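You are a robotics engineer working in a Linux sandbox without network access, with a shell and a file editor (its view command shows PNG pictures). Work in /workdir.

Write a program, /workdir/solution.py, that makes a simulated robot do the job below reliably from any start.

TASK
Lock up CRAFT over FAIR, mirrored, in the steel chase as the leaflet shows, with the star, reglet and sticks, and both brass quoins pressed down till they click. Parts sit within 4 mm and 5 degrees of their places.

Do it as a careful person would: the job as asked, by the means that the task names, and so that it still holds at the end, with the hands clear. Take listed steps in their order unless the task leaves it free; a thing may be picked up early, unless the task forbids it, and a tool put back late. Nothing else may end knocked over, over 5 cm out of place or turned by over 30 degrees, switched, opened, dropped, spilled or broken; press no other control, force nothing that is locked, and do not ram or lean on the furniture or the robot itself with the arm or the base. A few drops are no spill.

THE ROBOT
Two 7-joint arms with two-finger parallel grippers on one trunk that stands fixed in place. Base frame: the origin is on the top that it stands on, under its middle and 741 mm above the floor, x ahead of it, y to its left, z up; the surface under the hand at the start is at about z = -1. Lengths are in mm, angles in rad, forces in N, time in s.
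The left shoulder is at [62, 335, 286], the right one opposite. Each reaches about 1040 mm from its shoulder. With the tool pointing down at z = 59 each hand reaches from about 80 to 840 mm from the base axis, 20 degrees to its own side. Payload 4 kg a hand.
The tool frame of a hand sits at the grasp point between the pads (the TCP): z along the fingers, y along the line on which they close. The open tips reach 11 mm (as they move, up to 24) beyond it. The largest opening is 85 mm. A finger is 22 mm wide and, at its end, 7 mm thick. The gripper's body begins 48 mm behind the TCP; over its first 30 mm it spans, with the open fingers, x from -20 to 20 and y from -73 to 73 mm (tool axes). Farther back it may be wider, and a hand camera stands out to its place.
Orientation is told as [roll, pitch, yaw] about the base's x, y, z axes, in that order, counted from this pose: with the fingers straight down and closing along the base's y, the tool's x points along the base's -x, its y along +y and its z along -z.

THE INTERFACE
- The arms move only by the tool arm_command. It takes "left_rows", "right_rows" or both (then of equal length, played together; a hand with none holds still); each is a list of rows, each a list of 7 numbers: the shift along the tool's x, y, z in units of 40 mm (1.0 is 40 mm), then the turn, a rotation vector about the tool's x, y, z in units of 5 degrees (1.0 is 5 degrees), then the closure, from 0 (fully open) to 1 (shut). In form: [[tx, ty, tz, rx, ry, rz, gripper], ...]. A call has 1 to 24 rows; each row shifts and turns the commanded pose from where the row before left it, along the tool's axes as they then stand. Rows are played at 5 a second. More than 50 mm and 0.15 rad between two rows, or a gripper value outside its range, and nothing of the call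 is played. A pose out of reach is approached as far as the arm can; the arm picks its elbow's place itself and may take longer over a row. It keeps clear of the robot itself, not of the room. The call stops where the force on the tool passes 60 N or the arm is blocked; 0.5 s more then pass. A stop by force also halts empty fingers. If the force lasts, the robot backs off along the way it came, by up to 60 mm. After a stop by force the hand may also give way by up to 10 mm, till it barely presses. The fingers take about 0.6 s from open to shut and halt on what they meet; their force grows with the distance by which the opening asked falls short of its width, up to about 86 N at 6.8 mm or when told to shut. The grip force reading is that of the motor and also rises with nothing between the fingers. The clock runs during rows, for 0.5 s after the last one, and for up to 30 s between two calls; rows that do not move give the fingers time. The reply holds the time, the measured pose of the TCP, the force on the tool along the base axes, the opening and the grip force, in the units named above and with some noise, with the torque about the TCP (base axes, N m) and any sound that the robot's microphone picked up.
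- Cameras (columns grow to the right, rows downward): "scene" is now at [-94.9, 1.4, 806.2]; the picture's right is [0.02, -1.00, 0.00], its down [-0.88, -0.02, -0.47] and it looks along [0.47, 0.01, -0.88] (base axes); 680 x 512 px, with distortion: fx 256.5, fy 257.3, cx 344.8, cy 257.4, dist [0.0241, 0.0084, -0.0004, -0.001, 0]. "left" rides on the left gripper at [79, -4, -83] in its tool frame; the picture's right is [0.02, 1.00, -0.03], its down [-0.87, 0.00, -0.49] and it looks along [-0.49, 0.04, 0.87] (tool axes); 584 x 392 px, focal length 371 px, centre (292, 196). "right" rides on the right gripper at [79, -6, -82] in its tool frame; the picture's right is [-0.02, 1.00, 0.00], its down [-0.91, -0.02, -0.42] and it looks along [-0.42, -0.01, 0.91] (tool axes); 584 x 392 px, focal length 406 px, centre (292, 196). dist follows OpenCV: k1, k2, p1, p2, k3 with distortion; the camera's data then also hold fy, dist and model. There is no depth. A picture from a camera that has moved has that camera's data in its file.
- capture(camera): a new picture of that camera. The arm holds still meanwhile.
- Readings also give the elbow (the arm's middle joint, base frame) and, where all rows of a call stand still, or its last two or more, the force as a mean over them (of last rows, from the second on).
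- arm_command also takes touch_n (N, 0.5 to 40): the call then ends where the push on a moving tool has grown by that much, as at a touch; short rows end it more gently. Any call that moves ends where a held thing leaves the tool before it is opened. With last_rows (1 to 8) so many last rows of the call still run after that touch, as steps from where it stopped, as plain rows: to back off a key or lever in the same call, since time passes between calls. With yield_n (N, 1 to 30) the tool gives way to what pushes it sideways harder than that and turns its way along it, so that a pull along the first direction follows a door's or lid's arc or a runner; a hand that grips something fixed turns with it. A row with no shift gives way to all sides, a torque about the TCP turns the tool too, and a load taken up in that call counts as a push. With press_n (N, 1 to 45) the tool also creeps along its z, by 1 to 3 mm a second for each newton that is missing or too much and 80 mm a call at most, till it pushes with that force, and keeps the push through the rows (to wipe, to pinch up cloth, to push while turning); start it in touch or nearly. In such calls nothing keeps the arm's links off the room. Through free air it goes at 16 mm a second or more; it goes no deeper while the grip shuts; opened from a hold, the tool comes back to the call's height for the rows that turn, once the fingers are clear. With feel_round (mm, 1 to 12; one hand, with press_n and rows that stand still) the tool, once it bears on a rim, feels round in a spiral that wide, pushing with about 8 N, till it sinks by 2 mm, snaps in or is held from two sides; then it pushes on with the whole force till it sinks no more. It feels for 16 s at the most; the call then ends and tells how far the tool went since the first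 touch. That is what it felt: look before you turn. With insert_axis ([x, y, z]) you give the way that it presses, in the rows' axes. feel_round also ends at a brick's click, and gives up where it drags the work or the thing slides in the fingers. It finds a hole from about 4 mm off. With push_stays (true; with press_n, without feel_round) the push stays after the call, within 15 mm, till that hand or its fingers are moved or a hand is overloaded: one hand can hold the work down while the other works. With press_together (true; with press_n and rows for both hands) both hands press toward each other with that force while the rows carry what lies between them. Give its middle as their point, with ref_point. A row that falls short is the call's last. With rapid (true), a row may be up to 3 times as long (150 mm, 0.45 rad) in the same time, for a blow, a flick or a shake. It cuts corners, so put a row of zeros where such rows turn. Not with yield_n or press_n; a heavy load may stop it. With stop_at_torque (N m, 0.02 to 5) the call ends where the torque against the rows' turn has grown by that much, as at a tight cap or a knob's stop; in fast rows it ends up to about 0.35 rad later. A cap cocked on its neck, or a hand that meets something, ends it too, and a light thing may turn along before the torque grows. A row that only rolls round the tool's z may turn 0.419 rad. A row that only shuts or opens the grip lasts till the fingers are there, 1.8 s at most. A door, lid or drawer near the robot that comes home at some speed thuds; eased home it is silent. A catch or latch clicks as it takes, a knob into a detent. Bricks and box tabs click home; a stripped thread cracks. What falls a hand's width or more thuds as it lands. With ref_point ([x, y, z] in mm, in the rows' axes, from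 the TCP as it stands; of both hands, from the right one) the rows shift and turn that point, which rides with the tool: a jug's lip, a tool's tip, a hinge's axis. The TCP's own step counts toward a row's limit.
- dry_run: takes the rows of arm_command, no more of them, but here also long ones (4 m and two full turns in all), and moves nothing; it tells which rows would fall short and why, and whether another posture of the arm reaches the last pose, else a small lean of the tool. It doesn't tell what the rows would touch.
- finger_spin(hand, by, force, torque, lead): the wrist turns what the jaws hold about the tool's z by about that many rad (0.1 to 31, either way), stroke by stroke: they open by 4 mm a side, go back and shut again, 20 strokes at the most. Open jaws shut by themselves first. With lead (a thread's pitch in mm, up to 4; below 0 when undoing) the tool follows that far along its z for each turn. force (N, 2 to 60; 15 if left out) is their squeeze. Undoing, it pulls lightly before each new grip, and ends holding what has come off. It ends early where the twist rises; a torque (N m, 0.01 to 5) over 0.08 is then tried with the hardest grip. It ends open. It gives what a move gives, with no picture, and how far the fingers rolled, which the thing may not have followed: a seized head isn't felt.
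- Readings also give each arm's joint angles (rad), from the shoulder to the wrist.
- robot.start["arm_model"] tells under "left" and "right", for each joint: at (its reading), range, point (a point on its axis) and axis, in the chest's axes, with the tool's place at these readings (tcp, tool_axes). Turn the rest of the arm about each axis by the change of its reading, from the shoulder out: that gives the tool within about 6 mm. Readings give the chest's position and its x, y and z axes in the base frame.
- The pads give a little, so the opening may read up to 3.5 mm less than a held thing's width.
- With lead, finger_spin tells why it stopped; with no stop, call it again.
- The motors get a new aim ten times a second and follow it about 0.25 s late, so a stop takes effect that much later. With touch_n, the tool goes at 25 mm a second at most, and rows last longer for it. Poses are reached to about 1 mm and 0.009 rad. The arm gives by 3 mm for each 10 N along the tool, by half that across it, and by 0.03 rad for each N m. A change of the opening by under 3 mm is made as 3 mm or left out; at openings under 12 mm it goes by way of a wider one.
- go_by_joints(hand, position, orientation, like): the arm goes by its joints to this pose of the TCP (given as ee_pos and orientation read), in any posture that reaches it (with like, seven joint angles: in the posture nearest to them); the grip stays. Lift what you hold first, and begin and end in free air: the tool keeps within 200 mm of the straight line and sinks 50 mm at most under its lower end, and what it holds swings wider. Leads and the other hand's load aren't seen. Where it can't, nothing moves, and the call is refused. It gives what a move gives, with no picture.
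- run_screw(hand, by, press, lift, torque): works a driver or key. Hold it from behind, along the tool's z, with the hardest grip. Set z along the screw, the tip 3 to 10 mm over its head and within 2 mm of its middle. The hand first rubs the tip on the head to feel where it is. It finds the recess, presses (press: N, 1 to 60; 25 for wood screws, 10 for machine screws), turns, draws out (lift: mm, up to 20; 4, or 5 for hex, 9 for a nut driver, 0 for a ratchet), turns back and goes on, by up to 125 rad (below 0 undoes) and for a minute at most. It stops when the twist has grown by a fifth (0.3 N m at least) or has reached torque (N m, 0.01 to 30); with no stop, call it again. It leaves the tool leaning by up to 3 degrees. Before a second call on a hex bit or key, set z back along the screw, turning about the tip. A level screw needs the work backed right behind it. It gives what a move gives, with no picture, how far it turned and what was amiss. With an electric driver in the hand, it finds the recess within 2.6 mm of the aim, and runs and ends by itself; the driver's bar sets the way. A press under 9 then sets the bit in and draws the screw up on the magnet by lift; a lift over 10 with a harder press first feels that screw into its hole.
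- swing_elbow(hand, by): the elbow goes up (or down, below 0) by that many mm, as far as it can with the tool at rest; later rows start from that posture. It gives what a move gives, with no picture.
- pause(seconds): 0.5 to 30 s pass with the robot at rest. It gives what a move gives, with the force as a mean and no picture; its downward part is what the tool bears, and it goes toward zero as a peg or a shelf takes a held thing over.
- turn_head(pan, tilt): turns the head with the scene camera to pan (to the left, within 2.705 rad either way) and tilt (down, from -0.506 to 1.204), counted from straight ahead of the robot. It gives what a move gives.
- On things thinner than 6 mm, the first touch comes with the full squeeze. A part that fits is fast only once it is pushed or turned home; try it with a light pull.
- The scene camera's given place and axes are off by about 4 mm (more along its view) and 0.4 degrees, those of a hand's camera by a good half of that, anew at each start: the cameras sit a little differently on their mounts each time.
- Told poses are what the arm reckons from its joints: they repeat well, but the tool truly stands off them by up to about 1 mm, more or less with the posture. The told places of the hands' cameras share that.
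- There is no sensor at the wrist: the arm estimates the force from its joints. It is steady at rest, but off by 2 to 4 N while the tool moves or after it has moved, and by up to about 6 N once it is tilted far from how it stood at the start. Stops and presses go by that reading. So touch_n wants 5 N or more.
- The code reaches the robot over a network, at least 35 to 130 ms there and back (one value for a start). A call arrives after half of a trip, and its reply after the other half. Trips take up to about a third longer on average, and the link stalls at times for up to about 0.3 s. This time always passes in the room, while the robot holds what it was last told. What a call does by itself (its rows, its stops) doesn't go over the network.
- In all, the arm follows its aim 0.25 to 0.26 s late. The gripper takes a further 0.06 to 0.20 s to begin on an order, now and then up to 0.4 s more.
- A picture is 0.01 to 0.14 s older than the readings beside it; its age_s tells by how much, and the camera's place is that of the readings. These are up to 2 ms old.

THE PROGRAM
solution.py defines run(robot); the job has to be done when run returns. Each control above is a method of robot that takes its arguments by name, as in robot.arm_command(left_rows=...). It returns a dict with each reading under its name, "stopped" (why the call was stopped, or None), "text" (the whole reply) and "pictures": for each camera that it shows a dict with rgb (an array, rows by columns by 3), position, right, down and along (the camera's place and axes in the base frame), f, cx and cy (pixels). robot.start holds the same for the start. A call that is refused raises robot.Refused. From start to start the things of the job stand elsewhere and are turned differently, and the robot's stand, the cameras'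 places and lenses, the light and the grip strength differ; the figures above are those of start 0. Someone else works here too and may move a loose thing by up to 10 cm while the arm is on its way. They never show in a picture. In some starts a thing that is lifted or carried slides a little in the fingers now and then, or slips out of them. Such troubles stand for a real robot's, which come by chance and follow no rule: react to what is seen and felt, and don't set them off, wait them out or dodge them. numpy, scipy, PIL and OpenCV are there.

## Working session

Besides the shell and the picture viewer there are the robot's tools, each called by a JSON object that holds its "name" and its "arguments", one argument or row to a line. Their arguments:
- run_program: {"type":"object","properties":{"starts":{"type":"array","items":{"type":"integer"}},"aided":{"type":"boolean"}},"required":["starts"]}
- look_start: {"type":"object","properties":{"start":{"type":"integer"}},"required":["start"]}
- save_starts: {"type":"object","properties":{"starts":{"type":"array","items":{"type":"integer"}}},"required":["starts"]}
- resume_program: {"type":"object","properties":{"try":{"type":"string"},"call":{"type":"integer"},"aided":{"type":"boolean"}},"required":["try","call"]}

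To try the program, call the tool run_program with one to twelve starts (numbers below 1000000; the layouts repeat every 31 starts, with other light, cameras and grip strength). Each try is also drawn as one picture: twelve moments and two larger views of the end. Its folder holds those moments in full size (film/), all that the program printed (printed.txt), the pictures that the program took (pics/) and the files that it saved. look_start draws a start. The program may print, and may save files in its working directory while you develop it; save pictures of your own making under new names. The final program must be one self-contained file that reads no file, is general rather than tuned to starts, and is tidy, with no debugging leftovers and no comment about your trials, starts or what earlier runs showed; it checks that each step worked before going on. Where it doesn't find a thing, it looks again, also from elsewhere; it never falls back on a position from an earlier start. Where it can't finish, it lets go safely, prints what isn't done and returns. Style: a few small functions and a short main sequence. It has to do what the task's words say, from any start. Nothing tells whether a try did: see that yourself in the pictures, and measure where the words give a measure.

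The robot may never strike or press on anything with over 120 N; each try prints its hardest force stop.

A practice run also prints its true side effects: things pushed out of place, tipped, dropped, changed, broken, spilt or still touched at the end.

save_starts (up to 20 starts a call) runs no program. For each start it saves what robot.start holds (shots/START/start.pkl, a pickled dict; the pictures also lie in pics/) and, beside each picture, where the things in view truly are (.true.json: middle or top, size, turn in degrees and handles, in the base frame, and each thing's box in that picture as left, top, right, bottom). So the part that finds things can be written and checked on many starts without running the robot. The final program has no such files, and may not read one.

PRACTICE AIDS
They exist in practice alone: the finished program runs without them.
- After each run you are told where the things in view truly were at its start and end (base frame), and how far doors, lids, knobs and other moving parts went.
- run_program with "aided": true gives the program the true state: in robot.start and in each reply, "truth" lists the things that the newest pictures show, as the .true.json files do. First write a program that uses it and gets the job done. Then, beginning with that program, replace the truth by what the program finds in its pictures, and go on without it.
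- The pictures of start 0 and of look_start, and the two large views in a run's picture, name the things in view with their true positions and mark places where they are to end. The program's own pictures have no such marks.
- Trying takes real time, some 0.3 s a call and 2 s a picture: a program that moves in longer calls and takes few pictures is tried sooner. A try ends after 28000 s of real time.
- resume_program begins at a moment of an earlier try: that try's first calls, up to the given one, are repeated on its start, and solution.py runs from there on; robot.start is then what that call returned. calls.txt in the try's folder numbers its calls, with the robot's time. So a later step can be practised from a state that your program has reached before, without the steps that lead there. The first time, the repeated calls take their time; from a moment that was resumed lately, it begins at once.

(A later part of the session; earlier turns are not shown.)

```bash
cd /workdir && cat src/a_head.py src/e_hand.py src/f_plan.py src/g_bench.py
```

```text
"""Locks up CRAFT over FAIR, mirrored, in the steel chase.

Lengths are in mm and angles in degrees. A pose is [x, y, z, yaw, roll, pitch], a frame is its
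4 x 4 matrix. The forme's frame lies on the table under the inner corner at the head and left
of the chase, with x along the lines of type and y toward the head. Sizes of the chase and the
parts are nominal and go with one scale, which is measured.
"""
import itertools
from contextlib import suppress
from dataclasses import dataclass, replace
from functools import lru_cache

import cv2
import numpy as np
from scipy.ndimage import map_coordinates
from scipy.optimize import least_squares
from scipy.spatial.transform import Rotation

FLOOR, WALL = 4, 19
WELL = [(0, 0), (159.6, 0), (159.6, -20.8), (172.8, -20.8), (172.8, -68.8), (159.6, -68.8),
        (159.6, -104), (110.8, -104), (110.8, -117.2), (34.4, -117.2), (34.4, -104), (0, -104)]
RIM = [(-15, 15), (184, 15), (184, -128.4), (-15, -128.4)]
FLANGE = [(-22.7, 22.7), (191.7, 22.7), (191.7, -136.1), (-22.7, -136.1)]
MIDDLE = np.array([84.5, -56.7, 0])

# The leaflet's sheet, and its drawings, titles and border as (x, y, width, height, darkness).
SHEET, SHEET_SLOPE = (447, 320), 60
PRINT = [(-145, 200, 112, 72, .55), (-2, 200, 112, 72, .3), (141, 200, 112, 72, .35),
         (-145, 59, 112, 72, .35), (-2, 73, 112, 72, .7), (141, 66, 130, 96, .7),
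         (-98, 301, 228, 20, .45), (140, 136, 134, 14, .45),
         (0, 160, *SHEET, -.3), (0, 335, 500, 30, .5)]

SHOULDER = {"left": np.array([60., 330, 286]), "right": np.array([60., -330, 286])}
UPPER_ARM, FOREARM, WRIST = 421, 314, 310
# How far the fingers reach down a part, open beyond its width and shut below it.
BITE, GAPE, SQUEEZE = 7.5, 12, 4.5
HOVER = 52
DOWN = np.diag([-1., 1, -1, 1])


class Trouble(Exception):
    """A step did not work; it may work after a fresh look."""


# ---------------------------------------------------------------- geometry

def frame(pose):
    """The frames of one or more poses; missing angles are zero."""
    pose = np.asarray(pose, float)
    pose = np.concatenate([pose, np.zeros(pose.shape[:-1] + (6 - pose.shape[-1],))], -1)
    out = np.tile(np.eye(4), pose.shape[:-1] + (1, 1))
    out[..., :3, :3] = Rotation.from_euler("ZXY", pose[..., 3:], degrees=True).as_matrix()
    out[..., :3, 3] = pose[..., :3]
    return out


def pose_of(at):
    angles = Rotation.from_matrix(at[..., :3, :3]).as_euler("ZXY", degrees=True)
    return np.concatenate([at[..., :3, 3], angles], -1)


def carry(at, points):
    """Points given in one or more frames, told in the outer frame."""
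    points = np.asarray(points, float)
    origin = at[..., None, :3, 3] if points.ndim > 1 else at[..., :3, 3]
    return points @ np.swapaxes(at[..., :3, :3], -1, -2) + origin


def raised(pose, by):
    return pose + np.array([0, 0, by, 0, 0, 0])


def length(vectors):
    return np.linalg.norm(vectors, axis=-1)


def heading(vectors):
    return np.degrees(np.arctan2(vectors[..., 1], vectors[..., 0]))


def wrap(angle, period=360):
    return (angle + period / 2) % period - period / 2


def grid(*axes):
    return np.stack(np.meshgrid(*axes, indexing="ij"), -1).reshape(-1, len(axes)).astype(float)


def climb(score, best, steps, halvings=4):
    """Pattern search from a guess; score rates many rows at once."""
    moves = grid(*[(0, -step, step) if step else (0,) for step in steps])
    for _ in range(60):
        values = score(best + moves)
        best = best + moves[values.argmax()]
        if values.argmax() == 0:
            if not halvings:
                break
            moves, halvings = moves / 2, halvings - 1
    return best, values.max()


# ---------------------------------------------------------------- hands

def tip(opening):
    """How far the fingertips reach beyond the TCP."""
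    return np.sqrt(57.5 ** 2 - (opening / 2 - 5.5) ** 2) - 33


def finger_balls(opening):
    """The finger on the +y side as balls (x, y, z, radius) in the hand's frame."""
    y, z = opening / 2, -tip(opening)
    return np.array([(x, y + 3.5, z + 3.5, 3.5) for x in (-8, -3, 3, 8)]
                    + [(x, y + 6.5, z + up, 6.5) for x in (-5, 5) for up in (13, 23, 33)]
                    + [(0, y + 18, z + 55, 18), (0, 50, 68, 22)])


def hand_balls(opening):
    body = [(0, 0, z, 43) for z in range(120, 330, 40)] + [(0, 0, 75, 28), (42, 0, 95, 18)]
    camera = [(-83, 0, 98, 23), (-62, -28, 148, 25), (-62, 28, 148, 25)]
    return np.vstack([finger_balls(opening), finger_balls(opening) * (1, -1, 1, 1), body, camera])


def divide(poses, step=40, turn=8):
    """Poses along the straight legs through the given ones, without the first."""
    legs = []
    for a, b in zip(poses[:-1], poses[1:]):
        count = max(1, length(b[:3] - a[:3]) / step, np.abs(b[3:] - a[3:]).sum() / turn)
        legs.append(np.linspace(a, b, int(np.ceil(count)) + 1)[1:])
    return np.vstack(legs)


class Hand:
    """One arm. In the hand's frame the fingers point to -z and close along y, and the camera
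    is on the -x side. Told heights are shifted so that the table is at z = 0."""

    def __init__(self, robot, name):
        self.robot, self.name, self.reply = robot, name, robot.start
        self.shoulder, self.side = SHOULDER[name], np.sign(SHOULDER[name][1])
        self.shift, self.mount_error = np.zeros(3), np.eye(4)
        self.grip = None
        self.opening, self.aim = 85, self.unwound(self.measured())
        self.mount = np.linalg.inv(frame(self.aim)) @ Picture(robot.start["pictures"][name]).camera
        self.home = self.unwound(np.array([330, 540 * self.side, 340, 180 + 38 * self.side, 0, 0]))

    def reading(self, what):
        return np.array(self.reply[f"{self.name}_{what}"])

    def measured(self):
        turn = Rotation.from_euler("xyz", self.reading("orientation"))
        return np.r_[self.reading("ee_pos") + self.shift, turn.as_euler("ZXY", degrees=True)]

    def wrist(self, poses):
        """The wrist's place, counted from the shoulder."""
        return carry(frame(poses), [0, 0, WRIST]) - self.shoulder

    def twist(self, poses):
        """The hand's turn against the arm; the last joint allows nearly 0 to 360."""
        return poses[..., 3] - heading(self.wrist(poses))

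    def unwound(self, poses):
        poses = np.array(poses, float)
        poses[..., 3] -= self.twist(poses) // 360 * 360
        return poses

    def rows(self, path):
        frames = frame([self.aim, *path]) @ DOWN
        steps = np.linalg.inv(frames[:-1]) @ frames[1:]
        turns = Rotation.from_matrix(steps[:, :3, :3]).as_rotvec(degrees=True)
        closure = np.full(len(steps), 1 - self.opening / 85)
        return {f"{self.name}_rows": np.c_[steps[:, :3, 3] / 40, turns / 5, closure].tolist()}

    def trust_reading(self, share):
        """Draws the pose that is believed to be commanded toward the measured one."""
        miss = self.measured() - self.aim
        self.aim = self.aim + share * np.r_[miss[:3], wrap(miss[3:])]

    def move(self, *poses, step=40, **options):
        """Goes through the poses; tells whether it arrived without a stop."""
        path = np.vstack([divide([self.aim, *poses], step), poses[-1]])
        for first in range(0, len(path), 24):
            self.reply = self.robot.arm_command(**self.rows(path[first:first + 24]), **options)
            self.aim = path[first:first + 24][-1]
            if self.reply["stopped"] or "ound" in self.reply["text"] or "reach" in self.reply["text"]: print('   !',self.name,self.reply['stopped'],[l for l in self.reply['text'].split('\n') if 'ound' in l or 'reach' in l]) #DEV
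            if self.reply["stopped"] or "out of reach" in self.reply["text"]:
                self.trust_reading(1)
                return False
        return True

    def follow(self, path):
        if not self.move(*path):
            raise Trouble(f"the {self.name} hand stopped on its way: {self.reply['stopped']}")
        self.trust_reading(.3)

    def can_follow(self, path):
        try:
            text = self.robot.dry_run(**self.rows(path))["text"]
            if "fall short" in text: print('   dry', self.name, text[-250:].replace('\n', ' ')) #DEV
            return "fall short" not in text
        except self.robot.Refused:
            return False

    def balls(self):
        """The hand with what it holds."""
        return hand_balls(self.opening) if self.grip is None else self.grip.balls()

    def set_opening(self, opening):
        self.opening = float(np.clip(opening, 0, 85))
        self.move(self.aim)

    def capture(self):
        picture = Picture(self.robot.capture(camera=self.name)["pictures"][self.name])
        picture.camera = frame(self.shift) @ picture.camera @ self.mount_error
        picture.hand, gap = frame(self.measured()), self.reading("finger_gap")
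        y, z = gap / 2, -tip(gap)
        pad = [(y, z), (y + 7, z), (y + 14, z + 7), (y + 14, z + 45), (y, z + 45)]
        links = [(y, z + 40), (y + 34, z + 38), (70, 62), (10, 62)]
        for side, (outline, half) in itertools.product((-1, 1), ((pad, 11), (links, 17))):
            corners = [(x, side * y, z) for y, z in outline for x in (-half, half)]
            picture.paint(picture.hidden, carry(picture.hand, corners), border=7)
        return picture


# ---------------------------------------------------------------- planning

def solid(at, low, high, margin):
    """An obstacle: a box in a frame, grown by a margin."""
    low, high = np.array(low, float), np.array(high, float)
    return np.linalg.inv(at @ frame((low + high) / 2)), (high - low) / 2, margin


ROBOT = [solid(frame([60, 330, 0]), (0, 0, 0), (0, 0, 400), 56),
         solid(frame([60, -330, 0]), (0, 0, 0), (0, 0, 400), 56),
         solid(frame([10, 0, 0, 0, 0, -8]), (0, 0, 0), (0, 0, 850), 32),
         solid(np.eye(4), (-130, -20, 0), (60, 20, 100), 15),
         solid(np.eye(4), (-20, -20, 0), (20, 20, 30), 35)]
TABLE = solid(np.eye(4), (-2000, -2000, -100), (2000, 2000, 0), 0)


def distance(points, solids):
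    nearest = np.full(points.shape[:-1], 1000.)
    for inverse, half, margin in solids:
        beyond = np.abs(points @ inverse[:3, :3].T + inverse[:3, 3]) - half
        inside = np.minimum(beyond.max(-1), 0)
        nearest = np.minimum(nearest, length(np.maximum(beyond, 0)) + inside - margin)
    return nearest


def room(hand, poses, balls, solids):
    """The clearance of hand and forearm at each pose; negative also where it is out of reach."""
    frames, wrist = frame(poses), hand.wrist(poses)
    reach, bearing = length(wrist), np.radians(heading(wrist))
    bend = np.arccos(np.clip((reach ** 2 + FOREARM ** 2 - UPPER_ARM ** 2) / (2 * reach * FOREARM),
                             -1, 1))
    slope = np.arcsin(wrist[:, 2] / reach) - bend
    forearm = np.c_[np.cos(slope) * np.cos(bearing), np.cos(slope) * np.sin(bearing), np.sin(slope)]
    arm = hand.shoulder + wrist[:, None] - forearm[:, None] * np.array([[60], [120], [180]])
    clear = np.minimum((distance(carry(frames, balls[:, :3]), solids) - balls[:, 3]).min(1),
                       distance(arm, solids).min(1) - 50)
    possible = ((252 < reach) & (reach < 726) & (np.abs(hand.twist(poses) - 180) < 168)
                & ((forearm * frames[:, :3, 2]).sum(1) < .37))
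    return np.where(possible, clear, -100)


def route(hand, start, goal, balls, solids):
    """A clear path that swings round the arm's base, by a detour if need be, or None."""
    def polar(pose):
        arm, bearing = pose[:2] - hand.shoulder[:2], heading(hand.wrist(pose))
        return np.r_[length(arm), 8 * (bearing + wrap(heading(arm) - bearing)), pose[2:]]

    a, b, dice = polar(start), polar(goal), np.random.default_rng(0)
    tight = min(0, room(hand, start[None], balls, solids)[0])
    for spread in np.linspace(0, 1, 150):
        detour = [a + share * (b - a) + dice.uniform((-200, -300, 0, -90, 0, -40),
                                                     (200, 300, 250, 90, 0, 40)) * spread
                  for share in (np.sort(dice.random(2)) if spread else ())]
        path = divide([a, *detour, b], 30)
        angle = np.radians(path[:, 1] / 8)
        path[:, :2] = hand.shoulder[:2] + path[:, :1] * np.c_[np.cos(angle), np.sin(angle)]
        needed = np.where(np.arange(len(path)) < 3, tight, 0)
        if (room(hand, path, balls, solids) >= needed).all():
            return path
    return None


def coarse(path, count=7):
    """A few poses of a path, enough for a dry run."""
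    return path[::-1][::int(np.ceil(len(path) / count))][::-1]


def effort(hand, poses):
    """A cost that favours an easy posture near the present one."""
    return (np.abs(hand.twist(poses) - 180) / 150 + np.abs(poses[:, 3] - hand.aim[3]) / 400
            + np.abs(length(hand.wrist(poses)) - 450) / 250 + np.abs(poses[:, 5]) / 40
            + length(poses[:, :3] - hand.aim[:3]) / 600)


# ---------------------------------------------------------------- the bench

class Bench:
    """The hands, and what is known of the things on the table."""

    def __init__(self, robot):
        self.robot, self.hands = robot, [Hand(robot, name) for name in SHOULDER]
        self.fixed, self.loose = list(ROBOT), []
        self.forme, self.scale, self.scene = frame([0, 0, -100]), 1, None
        self.dice, self.whim = np.random.default_rng(0), 0

    def in_forme(self, x, y, z, *angles):
        return self.forme @ frame([x * self.scale, y * self.scale, z * self.scale, *angles])

    def middle(self):
        return self.in_forme(*MIDDLE)[:3, 3]

    def solids(self, hand, but=None):
        """What a hand has to keep clear of."""
        chase = [solid(self.forme, np.r_[outline[3], 0] * self.scale, np.r_[outline[1], top] * self.scale, 0)
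                 for outline, top in ((FLANGE, FLOOR), (RIM, FLOOR + 22))]
        parts = [solid(frame(part.pose), *bounds(part.kind)[[0, -1]] * part.scale, 0 if part.sure else 3)
                 for part in self.loose if part is not but]
        busy = [solid(frame(other.aim), (-60, -30, 100), (0, 30, 400), 50)
                for other in self.hands if other is not hand and other.grip]
        return [TABLE, *self.fixed, *chase, *parts, *busy]

    def ranked(self, options):
        """The options by their first item, a cost; after failures chance has a say."""
        return sorted(options, key=lambda option: option[0] + self.whim * self.dice.random())

    def can_follow(self, hand, path, alone=True):
        for other in self.hands:
            if alone and other is not hand and not other.grip:
                self.park(other)
        return hand.can_follow(path)

    def reach(self, hand, pose):
        """Brings a hand to the pose, with the other one out of the way, if that can be done."""
        path = route(hand, hand.aim, pose, hand.balls(), self.solids(hand))
        if path is None or not self.can_follow(hand, coarse(path), pose is not hand.home):
            print('   no way', hand.name, path is None, hand.aim.round(), pose.round()) #DEV
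            return False
        hand.follow(path)
        return True

    def go(self, hand, pose):
        if not self.reach(hand, pose):
            raise Trouble(f"the {hand.name} hand finds no way")

    def park(self, hand):
        if length(hand.aim - hand.home) > 10:
            self.go(hand, hand.home)

    def look(self, point, away, hands=None, yaw=None):
        """A picture of a point from about that far above it, by one of the hands."""
        options = []
        for hand in hands or self.hands:
            poses = grid([0], [0], [0], np.arange(0, 360, 20) + (yaw or 0), [0], (-20, 0, 12, 24, 45, 60))
            poses[:, :3] = point - carry(frame(poses), carry(hand.mount, [0, -.08 * away, away]))
            poses = hand.unwound(poses)
            sights = carry(frame(poses), hand.mount[:3, 3]) - point
            free = distance(point + sights[:, None] * np.linspace(.15, .9, 12)[:, None], self.fixed).min(1)
            good = (room(hand, poses, hand_balls(85), self.solids(hand)) > 12) & (free > 5)
            costs = (effort(hand, poses) + np.degrees(np.arccos(sights[:, 2] / length(sights))) / 15
                     + ramp(free, 50, 0) * 4 + (0 if yaw is None else np.abs(wrap(poses[:, 3] - yaw)) / 20))
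            options += [(cost, hand, pose) for cost, pose in zip(costs[good], poses[good])]
        for _, hand, pose in self.ranked(options)[:12]:
            hand.opening = 85
            if self.reach(hand, pose):
                return hand.capture()
        raise Trouble("a place cannot be looked at")

    def follow_chase(self, picture, spread):
        """Corrects the place of the chase, which slides easily; tells whether it was seen."""
        x, y, _, yaw = pose_of(self.forme)[:4]
        fit, share = fit_chase([picture], np.r_[x, y, yaw, self.scale, np.zeros(6)],
                               np.r_[spread, spread, spread / 2, np.zeros(7)], (8, 5, 3, 2))
        print('   chase', (fit[:3] - (x, y, yaw)).round(2), round(share, 2)) #DEV
        if share > .45:
            self.forme = frame([*fit[:2], 0, fit[2]])
        return share > .45

    def hide_fixtures(self, picture):
        ball = grid(*[(-1, 0, 1)] * 3)
        for inverse, half, margin in self.fixed:
            corners = 2 * half * CUBE[:, None] + margin * ball / np.maximum(length(ball), 1)[:, None]
            picture.paint(picture.hidden, carry(np.linalg.inv(inverse), corners.reshape(-1, 3)))
        outline = np.vstack([np.insert(line, 2, z, 1) for line, z in ((FLANGE, 0), (FLANGE, FLOOR), (RIM, WALL))])
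        picture.paint(picture.hidden, carry(self.forme, outline * self.scale), border=3)

    def take_stock(self, picture, choices=USUAL):
        """Brings the list of loose parts up to date with a picture."""
        self.hide_fixtures(picture)
        kept = []
        for part in self.loose:
            if not in_clear_view(picture, part):
                kept.append(part)
            elif part.sure:
                again = Patch(picture, part.pose[:3], .6).refine(part, self.scale)
                kept += [part] * bool(again.score > .7 * part.score and length(again.pose - part.pose) < 5)
        new = find_parts(picture, [part for part in kept if part.sure], choices, self.scale)
        print('   saw', [(p.kind, p.pose[[0,1,3,4,5]].round().astype(int).tolist(), round(p.score), bool(p.sure), p.second) for p in new]) #DEV
        self.loose = [part for part in kept if not any(overlap(part, other) for other in new)] + new

    def search(self, kinds, near, choices=USUAL):
        """Looks over the table, outward from a point, till all these kinds are known."""
        unseen = self.middle() + grid(range(-800, 801, 30), range(-800, 801, 30), [0])
        r, _, b = (sample(layer, self.scene.project(unseen)) for layer in layers(self.scene)[:3])
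        unseen = unseen[(r - b < .55) & (distance(unseen, self.fixed) > 10) & self.scene.shows(unseen)]
        for _ in range(22):
            known = [part.kind for part in self.loose if part.sure]
            if all(known.count(kind) >= kinds.count(kind) for kind in kinds) or not len(unseen):
                return
            hints = [length(unseen - part.pose[:3]) < 30 for part in self.loose if not part.sure]
            weights = np.exp(-length(unseen - near) / 180) * (1 + 10 * np.any(hints, 0))
            close = length(unseen - unseen[:, None]) < 150
            best = (close @ weights).argmax()
            point = np.average(unseen[close[best]], 0, weights[close[best]])
            point = unseen[length(unseen - point).argmin()]
            seen = length(unseen - point) < 50
            print('  search', point.round()) #DEV
            with suppress(Trouble):
                picture = self.look(point, 400)
                self.take_stock(picture, choices)
                seen |= picture.shows(unseen[:, None] + CUBE * (60, 60, 0)).all(1)
            unseen = unseen[~seen]


def straighten(hand):
    """Brings an arm home in a plain posture with the elbow up."""
    hand.move(np.r_[400, 380 * hand.side, 400, hand.aim[3:]])
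    way = hand.side * hand.robot.start["arm_model"][hand.name]["axis"][0][2]
    hand.reply = hand.robot.go_by_joints(
        hand=hand.name, position=[*hand.home[:2].tolist(), 400],
        orientation=[0, 0, float(np.radians(wrap(hand.home[3])))],
        like=[float(.66 * way), .15, 0, 1.45, 0, 1.55, 0])
    hand.aim = hand.unwound(hand.measured())
    hand.follow([hand.home])


def find_fixtures(bench):
    """Finds the chase and the leaflet roughly, with the head's camera."""
    bench.scene = Picture(bench.robot.capture(camera="scene")["pictures"]["scene"])
    chase, chase_fit = spot_chase(bench.scene, grid(range(150, 701, 25), range(-400, 401, 25), [-4],
                                                    range(0, 180, 15), [1.06]))
    (x, y, _, yaw, size), leaflet_fit = spot_leaflet(bench.scene, chase)
    print('fixtures', chase, chase_fit, x, y, yaw, size, leaflet_fit) #DEV
    if chase_fit < .4 or leaflet_fit < .3:
        raise Trouble("the chase and the leaflet are not seen")
    bench.fixed = [*ROBOT, solid(frame([x, y, 0, yaw, SHEET_SLOPE]), (-SHEET[0] / 2 * size, 0, -190),
                                 (SHEET[0] / 2 * size, SHEET[1] * size, 0), 10)]
    bench.scale = chase[4]
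    bench.forme = frame([*chase[:2], 0, yaw + wrap(chase[3] - yaw, 180)]) @ frame(-MIDDLE * bench.scale)


def calibrate(bench, hand):
    """Feels the height of the chase's floor, and measures chase and camera from several sides."""
    middle, yaw = bench.middle(), pose_of(bench.forme)[3]
    ahead = heading(middle - hand.shoulder) + 180
    above = hand.unwound([*middle[:2], 70, ahead + wrap(yaw - ahead, 90), 0, 0])
    hand.opening = 14
    bench.go(hand, above)
    hand.follow([raised(above, -25)])
    if hand.move(raised(above, -62), step=1.5, touch_n=5):
        raise Trouble("the floor of the chase is not felt")
    error = FLOOR * bench.scale + tip(14) - hand.measured()[2]
    hand.shift[2] += error
    hand.aim = raised(hand.aim, error)
    hand.follow([raised(above, 30)])
    pictures = [bench.look(carry(frame([*middle, ahead + turn]), [0, aside, 0]), away, [hand], ahead + turn)
                for away, aside, turn in ((360, -130, -130), (360, 130, -130), (240, 0, -40), (340, -120, 50),
                                          (340, 120, 50), (240, 0, 135))]
    rough, _ = spot_chase(pictures[0], [*middle, yaw, bench.scale])
    guess = np.r_[carry(frame(rough[:4]), -MIDDLE * rough[4])[:2], rough[3:], np.zeros(6)]
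    fit, share = fit_chase(pictures, guess, np.array([10, 10, 5, .1, 3, 3, 8, .5, .5, .5]), (10, 7, 4, 3, 2, 2))
    print('calibrated', hand.name, hand.shift, rough, fit, fit[3].round(3), share) #DEV
    if share < .6:
        raise Trouble("the chase is not seen clearly")
    bench.forme, bench.scale = frame([*fit[:2], 0, fit[2]]), fit[3]
    hand.mount_error = hand.mount_error @ frame(fit[4:])
```

```bash
cd /workdir && cat src/h_grip.py src/i_job.py src/z_log.py
```

```text
# ---------------------------------------------------------------- gripping

@dataclass
class Grip:
    """A hand's pose on a part, the width between its fingers, and its frame in the part's."""
    hand: Hand
    part: Part
    pose: np.ndarray
    width: float
    hold: np.ndarray
    cost: float = 0

    def balls(self):
        size = np.array(SIZES[self.part.kind]) * self.part.scale - 6
        load = carry(np.linalg.inv(self.hold), grid(np.linspace(-.5, .5, 7), (-.5, .5), (-.5, .5)) * size)
        return np.r_[hand_balls(self.width), np.insert(load, 3, 3, 1)]

    def pose_for(self, at):
        """The hand's pose that puts the part at a frame."""
        return self.hand.unwound(pose_of(at @ self.hold))


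def withdrawn(poses, by):
    poses = np.array(poses)
    poses[..., :3] = carry(frame(poses), [0, 0, by])
    return poses


def has_room(hand, poses, opening, solids):
    return np.minimum(*(room(hand, withdrawn(poses, by), hand_balls(opening), solids) for by in (0, 45)))


def grips_on(bench, part, variants):
    """The free grips on a part among variants of (shift along the fingers' width, height of
    the tips over the part's middle, skew, pitch)."""
    at, found = frame(part.pose), []
    for hand, axis, turn in itertools.product(bench.hands, range(3), (-90, 90)):
        low, high = bounds(part.kind)[[0, -1], axis] * bench.scale
        if abs(at[2, axis]) > .5 or high - low > 70:
            continue
        centred = frame([*at[:3, 3] + at[:3, axis] * (low + high) / 2, heading(at[:3, axis]) + turn])
        span = np.abs(centred[:3, 0] @ at[:3, :3]) @ SIZES[part.kind]
        usable = variants[np.abs(variants[:, 0]) <= max(0, span / 2 - 12)]
        poses = frame(np.insert(usable, (1, 3), 0, 1)) @ frame([0, 0, tip(high - low)])
        poses = hand.unwound(pose_of(centred @ poses))
        free = has_room(hand, poses, high - low + GAPE, bench.solids(hand, part))
        costs = effort(hand, poses) + np.abs(usable) @ (.03, 0, .15, 0) + usable[:, 1] / 4 + ramp(free, 4, 0)
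        found += [Grip(hand, part, pose, high - low, np.linalg.inv(at) @ frame(pose), cost)
                  for pose, cost in zip(poses[free > 1], costs[free > 1])]
    return found


def free_spots(bench, part, rest):
    """Frames at which a part could be laid down handily, and their costs."""
    middle, solids = bench.middle(), bench.solids(None, part)[1:]
    steps = range(-360, 361, 30)
    poses = grid(middle[0] + steps, middle[1] + steps, [resting_height(part.kind, rest) * bench.scale + .5],
                 range(0, 360, 30), *zip(rest))
    along = np.linspace(-.5, .5, 5)[:, None] * (SIZES[part.kind][0], 0, 0)
    r, _, b = (sample(filtered(layer, cv2.MORPH_DILATE, 1), bench.scene.project(poses[:, :3])) for layer in layers(bench.scene)[:3])
    farthest = np.maximum(*(length(poses[:, :2] - shoulder[:2]) for shoulder in SHOULDER.values()))
    costs = (length(poses[:, :3] - middle) / 200 + length(poses[:, :3] - part.pose[:3]) / 600
             + 20 * ramp(distance(carry(frame(poses), along), solids).min(1), 50, 15)
             + 5 * ramp(distance(poses[:, :3] + (0, 0, 100), bench.fixed), 150, 50)
             + 5 * ramp(farthest, 640, 720) + 50 * (poses[:, 0] < 100) + 50 * (r - b > .55))
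    best = np.argsort(costs)[:150]
    return frame(poses[best]), costs[best]


def delivery_costs(bench, grip, targets, clearance=1):
    """What it costs to bring a gripped part to each of the frames; infinite where it cannot."""
    poses, costs = grip.pose_for(targets), np.full(len(targets), np.inf)
    if frame(poses[0])[2, 2] > .45:
        free = has_room(grip.hand, poses, grip.width + 4, bench.solids(grip.hand, grip.part)) > clearance
        costs[free] = (grip.cost + effort(grip.hand, poses) + np.abs(poses[:, 3] - grip.pose[3]) / 150)[free]
    return costs


def first_feasible(bench, options):
    """The cheapest plan that the arms can follow; a plan is a list of (grip, frame to bring it to)."""
    def feasible(grip, target):
        hand, end = grip.hand, grip.pose_for(target)
        stops = [hand.aim, withdrawn(grip.pose, 45), raised(end, 30)]
        legs = [route(hand, a, b, hand_balls(grip.width), bench.solids(hand, grip.part))
                for a, b in zip(stops, stops[1:])]
        return all(leg is not None for leg in legs) and hand.can_follow(
            np.vstack([coarse(legs[0]), grip.pose, coarse(legs[1]), end]))

    plans = [plan for cost, plan in bench.ranked(options)[:10] if cost < 40]
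    return next((plan for plan in plans if all(feasible(*leg) for leg in plan)), None)


def plan_direct(bench, part, target):
    """A plan that takes an upright part from above, by the top of its body, straight to the target."""
    if frame(part.pose)[2, 2] < .9:
        return None
    turns = (0, 90, 180, 270) if part.kind == "star" else (0,) if part.kind in "CRAFT" else (0, 180)
    options = []
    for grip in grips_on(bench, part, grid((0, -20, 20), [SIZES[part.kind][2] / 2 * bench.scale - BITE], [0], [0])):
        for turn in turns:
            twin = replace(grip, hold=frame([0, 0, 0, turn]) @ grip.hold)
            if abs(twin.hold[1, 1]) > .9:
                options.append((delivery_costs(bench, twin, target[None])[0], [(twin, target)]))
    return first_feasible(bench, options)


def plan_relay(bench, part, rest):
    """A plan that lays a part down on a free spot, tipping it to the given rest if need be."""
    spots, spot_costs = free_spots(bench, part, rest)
    options = []
    for grip in grips_on(bench, part, grid((0, -50, 50), (-4, 0, 2.5, 5), (0, -25, 25), range(-60, 61, 15))):
        if abs((spots[0] @ grip.hold)[2, 1]) < .1:
            options.append(grip)
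    plans = []
    for grip in sorted(options, key=lambda grip: grip.cost)[:60]:
        costs = delivery_costs(bench, grip, spots) + spot_costs
        plans.append((costs.min(), [(grip, spots[costs.argmin()])]))
    return first_feasible(bench, plans)


def plan_handover(bench, part):
    """A plan that rolls a long part upright by passing it from one hand to the other."""
    spots, spot_costs = free_spots(bench, part, UPRIGHT)
    aloft, options = spots @ frame([0, 0, 60, 0, part.pose[4] / 2]), []
    for giver in grips_on(bench, part, grid([-20], (-2, 2), [0], [-15])):
        hand, width = next(hand for hand in bench.hands if hand is not giver.hand), SIZES[part.kind][1] * bench.scale
        hold = (frame([0, 0, 0, 180 * (giver.hold[0, 0] > 0)]) @ frame([-20, 0, -1, 0, 0, -15])
                @ frame([0, 0, tip(width)]))
        taker = Grip(hand, part, hand.aim, width, hold)
        apart = (carry(aloft @ hold, [0, 0, WRIST]) - carry(aloft @ giver.hold, [0, 0, WRIST]))[:, 1]
        costs = (spot_costs + delivery_costs(bench, giver, aloft, 10) + delivery_costs(bench, taker, aloft, 10)
                 + delivery_costs(bench, taker, spots) + 50 * ramp(apart * hand.side, 400, 200))
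        for i in np.argsort(costs)[:3]:
            options.append((costs[i], [(giver, aloft[i]), (replace(taker, pose=taker.pose_for(aloft[i])), spots[i])]))
    return first_feasible(bench, options)


def take(bench, grip):
    """Closes a hand on a part, and checks that it is between the fingers."""
    hand = grip.hand
    hand.opening = grip.width + GAPE
    bench.go(hand, withdrawn(grip.pose, 45))
    if not hand.move(grip.pose, step=6, touch_n=8):
        raise Trouble(f"the fingers met something at the {grip.part.kind}")
    hand.set_opening(grip.width - SQUEEZE)
    print('   gap', hand.reading("finger_gap"), round(grip.width, 1), hand.reading("grip_force"), hand.reading("wrist_force"), (hand.measured() - hand.aim)[:3]) #DEV
    if abs(hand.reading("finger_gap") - grip.width) > 2.5:
        hand.set_opening(grip.width + GAPE)
        raise Trouble(f"the {grip.part.kind} is not between the fingers")
    hand.grip = grip
    bench.loose = [part for part in bench.loose if part is not grip.part]


def let_go(hand, gape):
    hand.set_opening(hand.grip.width + gape)
    hand.grip = None
    hand.follow(divide([hand.aim, withdrawn(hand.aim, 45)], 15))


def carry_to(bench, grip, target):
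    """Lifts a held part clear and brings it to a frame."""
    hand = grip.hand
    lowest = carry(frame(hand.aim), grip.balls()[:, :3])[:, 2].min()
    hand.follow(divide([hand.aim, raised(hand.aim, max(0, 42 - lowest))], 15))
    bench.go(hand, grip.pose_for(target))


def lay_down(bench, grip, spot):
    carry_to(bench, grip, frame([0, 0, 35]) @ spot)
    grip.hand.move(grip.pose_for(spot), step=5, touch_n=7)
    bench.loose.append(replace(grip.part, pose=pose_of(spot)))
    let_go(grip.hand, 8)


# ---------------------------------------------------------------- the job

@dataclass
class Place:
    """Where a part is let go in the forme and how high the fingertips are then; from which
    side it slides in, and how far its leading end dips meanwhile."""
    kind: str
    x: float
    y: float
    yaw: float = 0
    tips: float = FLOOR + 19
    lead: tuple = (4, -4)
    dip: float = 0


def line_of_type(kinds, y, tips):
    ends = np.cumsum([WIDTHS[kind] for kind in kinds])
    return [Place(kind, end - WIDTHS[kind] / 2, y, tips=tips) for kind, end in zip(kinds, ends)]


PLACES = [*line_of_type("CRAFT"[::-1], -20, WALL + 1.5),
          Place("reglet", 72.2, -66, tips=FLOOR + 9, lead=(5, 0)),
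          *line_of_type(["star", *"FAIR"[::-1]], -68, FLOOR + 19),
          Place("short stick", 151.5, -44.4, -90, FLOOR + 23, (0, -5), 4),
          Place("long stick", 78.4, -96.4, 0, FLOOR + 23, (5, 0), 4),
          Place("short quoin", 165.7, -44.8, 90, WALL + 2, (0, 0)),
          Place("long quoin", 72.6, -110.1, 0, WALL + 2, (0, 0))]


def over(bench, place, lead, height, dip=0):
    """The frame of a part off its place by shares of its lead, with its middle at a height."""
    x, y = (place.x, place.y) + np.multiply(lead, place.lead)
    return bench.in_forme(x, y, height / bench.scale, place.yaw, 0, -dip)


def plan_for(bench, part, place):
    plan = (plan_direct(bench, part, over(bench, place, 1, HOVER)) or plan_relay(bench, part, UPRIGHT)
            or (plan_relay(bench, part, ON_SIDE) if part.kind in WIDTHS else plan_handover(bench, part)))
    if not plan:
        raise Trouble(f"the {part.kind} cannot be reached")
    print('  plan', [(g.hand.name, g.pose.round().tolist(), round(g.width, 1), g.pose_for(t).round().tolist()) for g, t in plan]) #DEV
    return plan


def known(bench, kind, near):
    parts = [part for part in bench.loose if part.kind == kind and part.sure]
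    if not parts:
        raise Trouble(f"no {kind} is found")
    return min(parts, key=lambda part: length(part.pose[:3] - near))


def fetch(bench, place):
    """Finds the part, turns it upright if need be, and holds it over its place."""
    for _ in range(4):
        bench.search([place.kind], bench.last_seen)
        part = known(bench, place.kind, bench.middle())
        grip, bench.last_seen = plan_for(bench, part, place)[0][0], part.pose[:3]
        picture = bench.look(part.pose[:3], 190 + SIZES[part.kind][0] * .7, [grip.hand], grip.pose[3])
        bench.loose.remove(part)
        bench.take_stock(picture)
        (grip, target), *second = plan_for(bench, known(bench, place.kind, part.pose[:3]), place)
        take(bench, grip)
        for taker, spot in second:
            carry_to(bench, grip, target)
            take(bench, taker)
            let_go(grip.hand, 10)
            bench.park(grip.hand)
            grip, target = taker, spot
        if target[2, 3] > HOVER - 1:
            carry_to(bench, grip, target)
            return grip
        lay_down(bench, grip, target)
    raise Trouble(f"the {place.kind} does not come to lie handily")


def set_in(bench, grip, place):
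    """Lowers a held part beside its place, slides it home and lets go."""
    hand = grip.hand
    picture = hand.capture()
    held = Part(place.kind, pose_of(picture.hand @ np.linalg.inv(grip.hold)), bench.scale)
    again = Patch(picture, held.pose[:3], .6).refine(held, bench.scale) #DEV
    print('   held', pose_of(np.linalg.inv(frame(held.pose)) @ frame(again.pose))[[0, 1, 3]], round(again.scale / bench.scale, 3), round(again.score)) #DEV
    picture.paint(picture.hidden, held.corners(3))
    bench.follow_chase(picture, 1.5)
    height = place.tips * bench.scale + tip(grip.width) - grip.hold[2, 3]
    steps = [((1, 1), place.dip), ((1, -.2), place.dip), ((-.2, -.2), place.dip), ((0, 0), 0)]
    for lead, dip in steps:
        ok = hand.move(grip.pose_for(over(bench, place, lead, height, dip)), step=4, touch_n=12)
        print('   slide', ok, bench.forme[:3, :3].T @ hand.reading("wrist_force")) #DEV
    let_go(hand, 3)


def push_reglet(bench, hand, place):
    """Pushes the reglet against the first line with the sides of both fingers."""
    hand.opening = 70
    poses = [pose_of(bench.in_forme(place.x, y, FLOOR, 90) @ frame([0, 0, tip(70) + 2.5]) @ frame([-11, 0, 0])) for y in (-76, -47.5, -52)]
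    turn = min((0, 180), key=lambda turn: effort(hand, hand.unwound(poses + np.array([0, 0, 0, turn, 0, 0])))[0])
    start, end, back = hand.unwound(poses + np.array([0, 0, 0, turn, 0, 0]))
    bench.go(hand, raised(start, 35))
    print('   push', hand.move(start, step=5, touch_n=7), hand.move(end, step=3, touch_n=9), hand.reading("wrist_force"))
    hand.follow([back, raised(back, 45)])


def press_quoin(bench, hand, place):
    hand.set_opening(0)
    top = hand.aim.copy()
    top[:3] = carry(bench.in_forme(place.x, place.y, FLOOR + 21), [0, 0, tip(0)])
    hand.follow([raised(top, 15)])
    hand.move(raised(top, -3), step=2, touch_n=6)
    print('   touch', hand.measured()[2] - top[2], hand.reading("wrist_force"))
    for force in (20, 40):
        hand.move(*[hand.aim] * 6, press_n=force)
        hand.trust_reading(1)
        print('   press', hand.measured()[2] - top[2], hand.reading("wrist_force"), hand.reply["text"], [k for k in hand.reply])
    hand.follow([raised(top, 45)])


def check(bench, hand, place):
    picture = bench.look(bench.middle(), 280, [hand])
    bench.follow_chase(picture, 3)
    y = -44 if place.kind == "reglet" else place.y
    due = Part(place.kind, pose_of(bench.in_forme(place.x, y, FLOOR + SIZES[place.kind][2] / 2, place.yaw)), bench.scale)
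    seen = Patch(picture, due.pose[:3], .6).refine(due, bench.scale)
    print('   CHECK', place.kind, pose_of(np.linalg.inv(frame(due.pose)) @ frame(seen.pose))[[0, 1, 3]], round(seen.score))


def run(robot):
    bench = Bench(robot)
    for hand in bench.hands:
        hand.move(np.r_[hand.aim[:2], 400, hand.aim[3:]])
    for hand in bench.hands:
        straighten(hand)
    find_fixtures(bench)
    for hand in bench.hands:
        calibrate(bench, hand)
    bench.last_seen = bench.middle()
    bench.search([place.kind for place in PLACES], bench.middle())
    for place in PLACES:
        for attempt in range(3):
            print(place.kind, attempt, max(h.reply['clock'] for h in bench.hands))
            try:
                grip = fetch(bench, place)
                set_in(bench, grip, place)
                if place.kind == "reglet":
                    push_reglet(bench, grip.hand, place)
                if "quoin" in place.kind:
                    press_quoin(bench, grip.hand, place)
                check(bench, grip.hand, place)
                break
            except Trouble as trouble:
                print('TROUBLE', trouble)
                for hand in bench.hands:
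                    if hand.grip:
                        hand.capture()
                        return
                    if hand.aim[2] < 80:
                        hand.move(withdrawn(hand.aim, 60))


import builtins as _b
np.set_printoptions(suppress=True, precision=2, linewidth=200)
def print(*a):
    with open('log.txt','a') as f: _b.print(*a,file=f)
```

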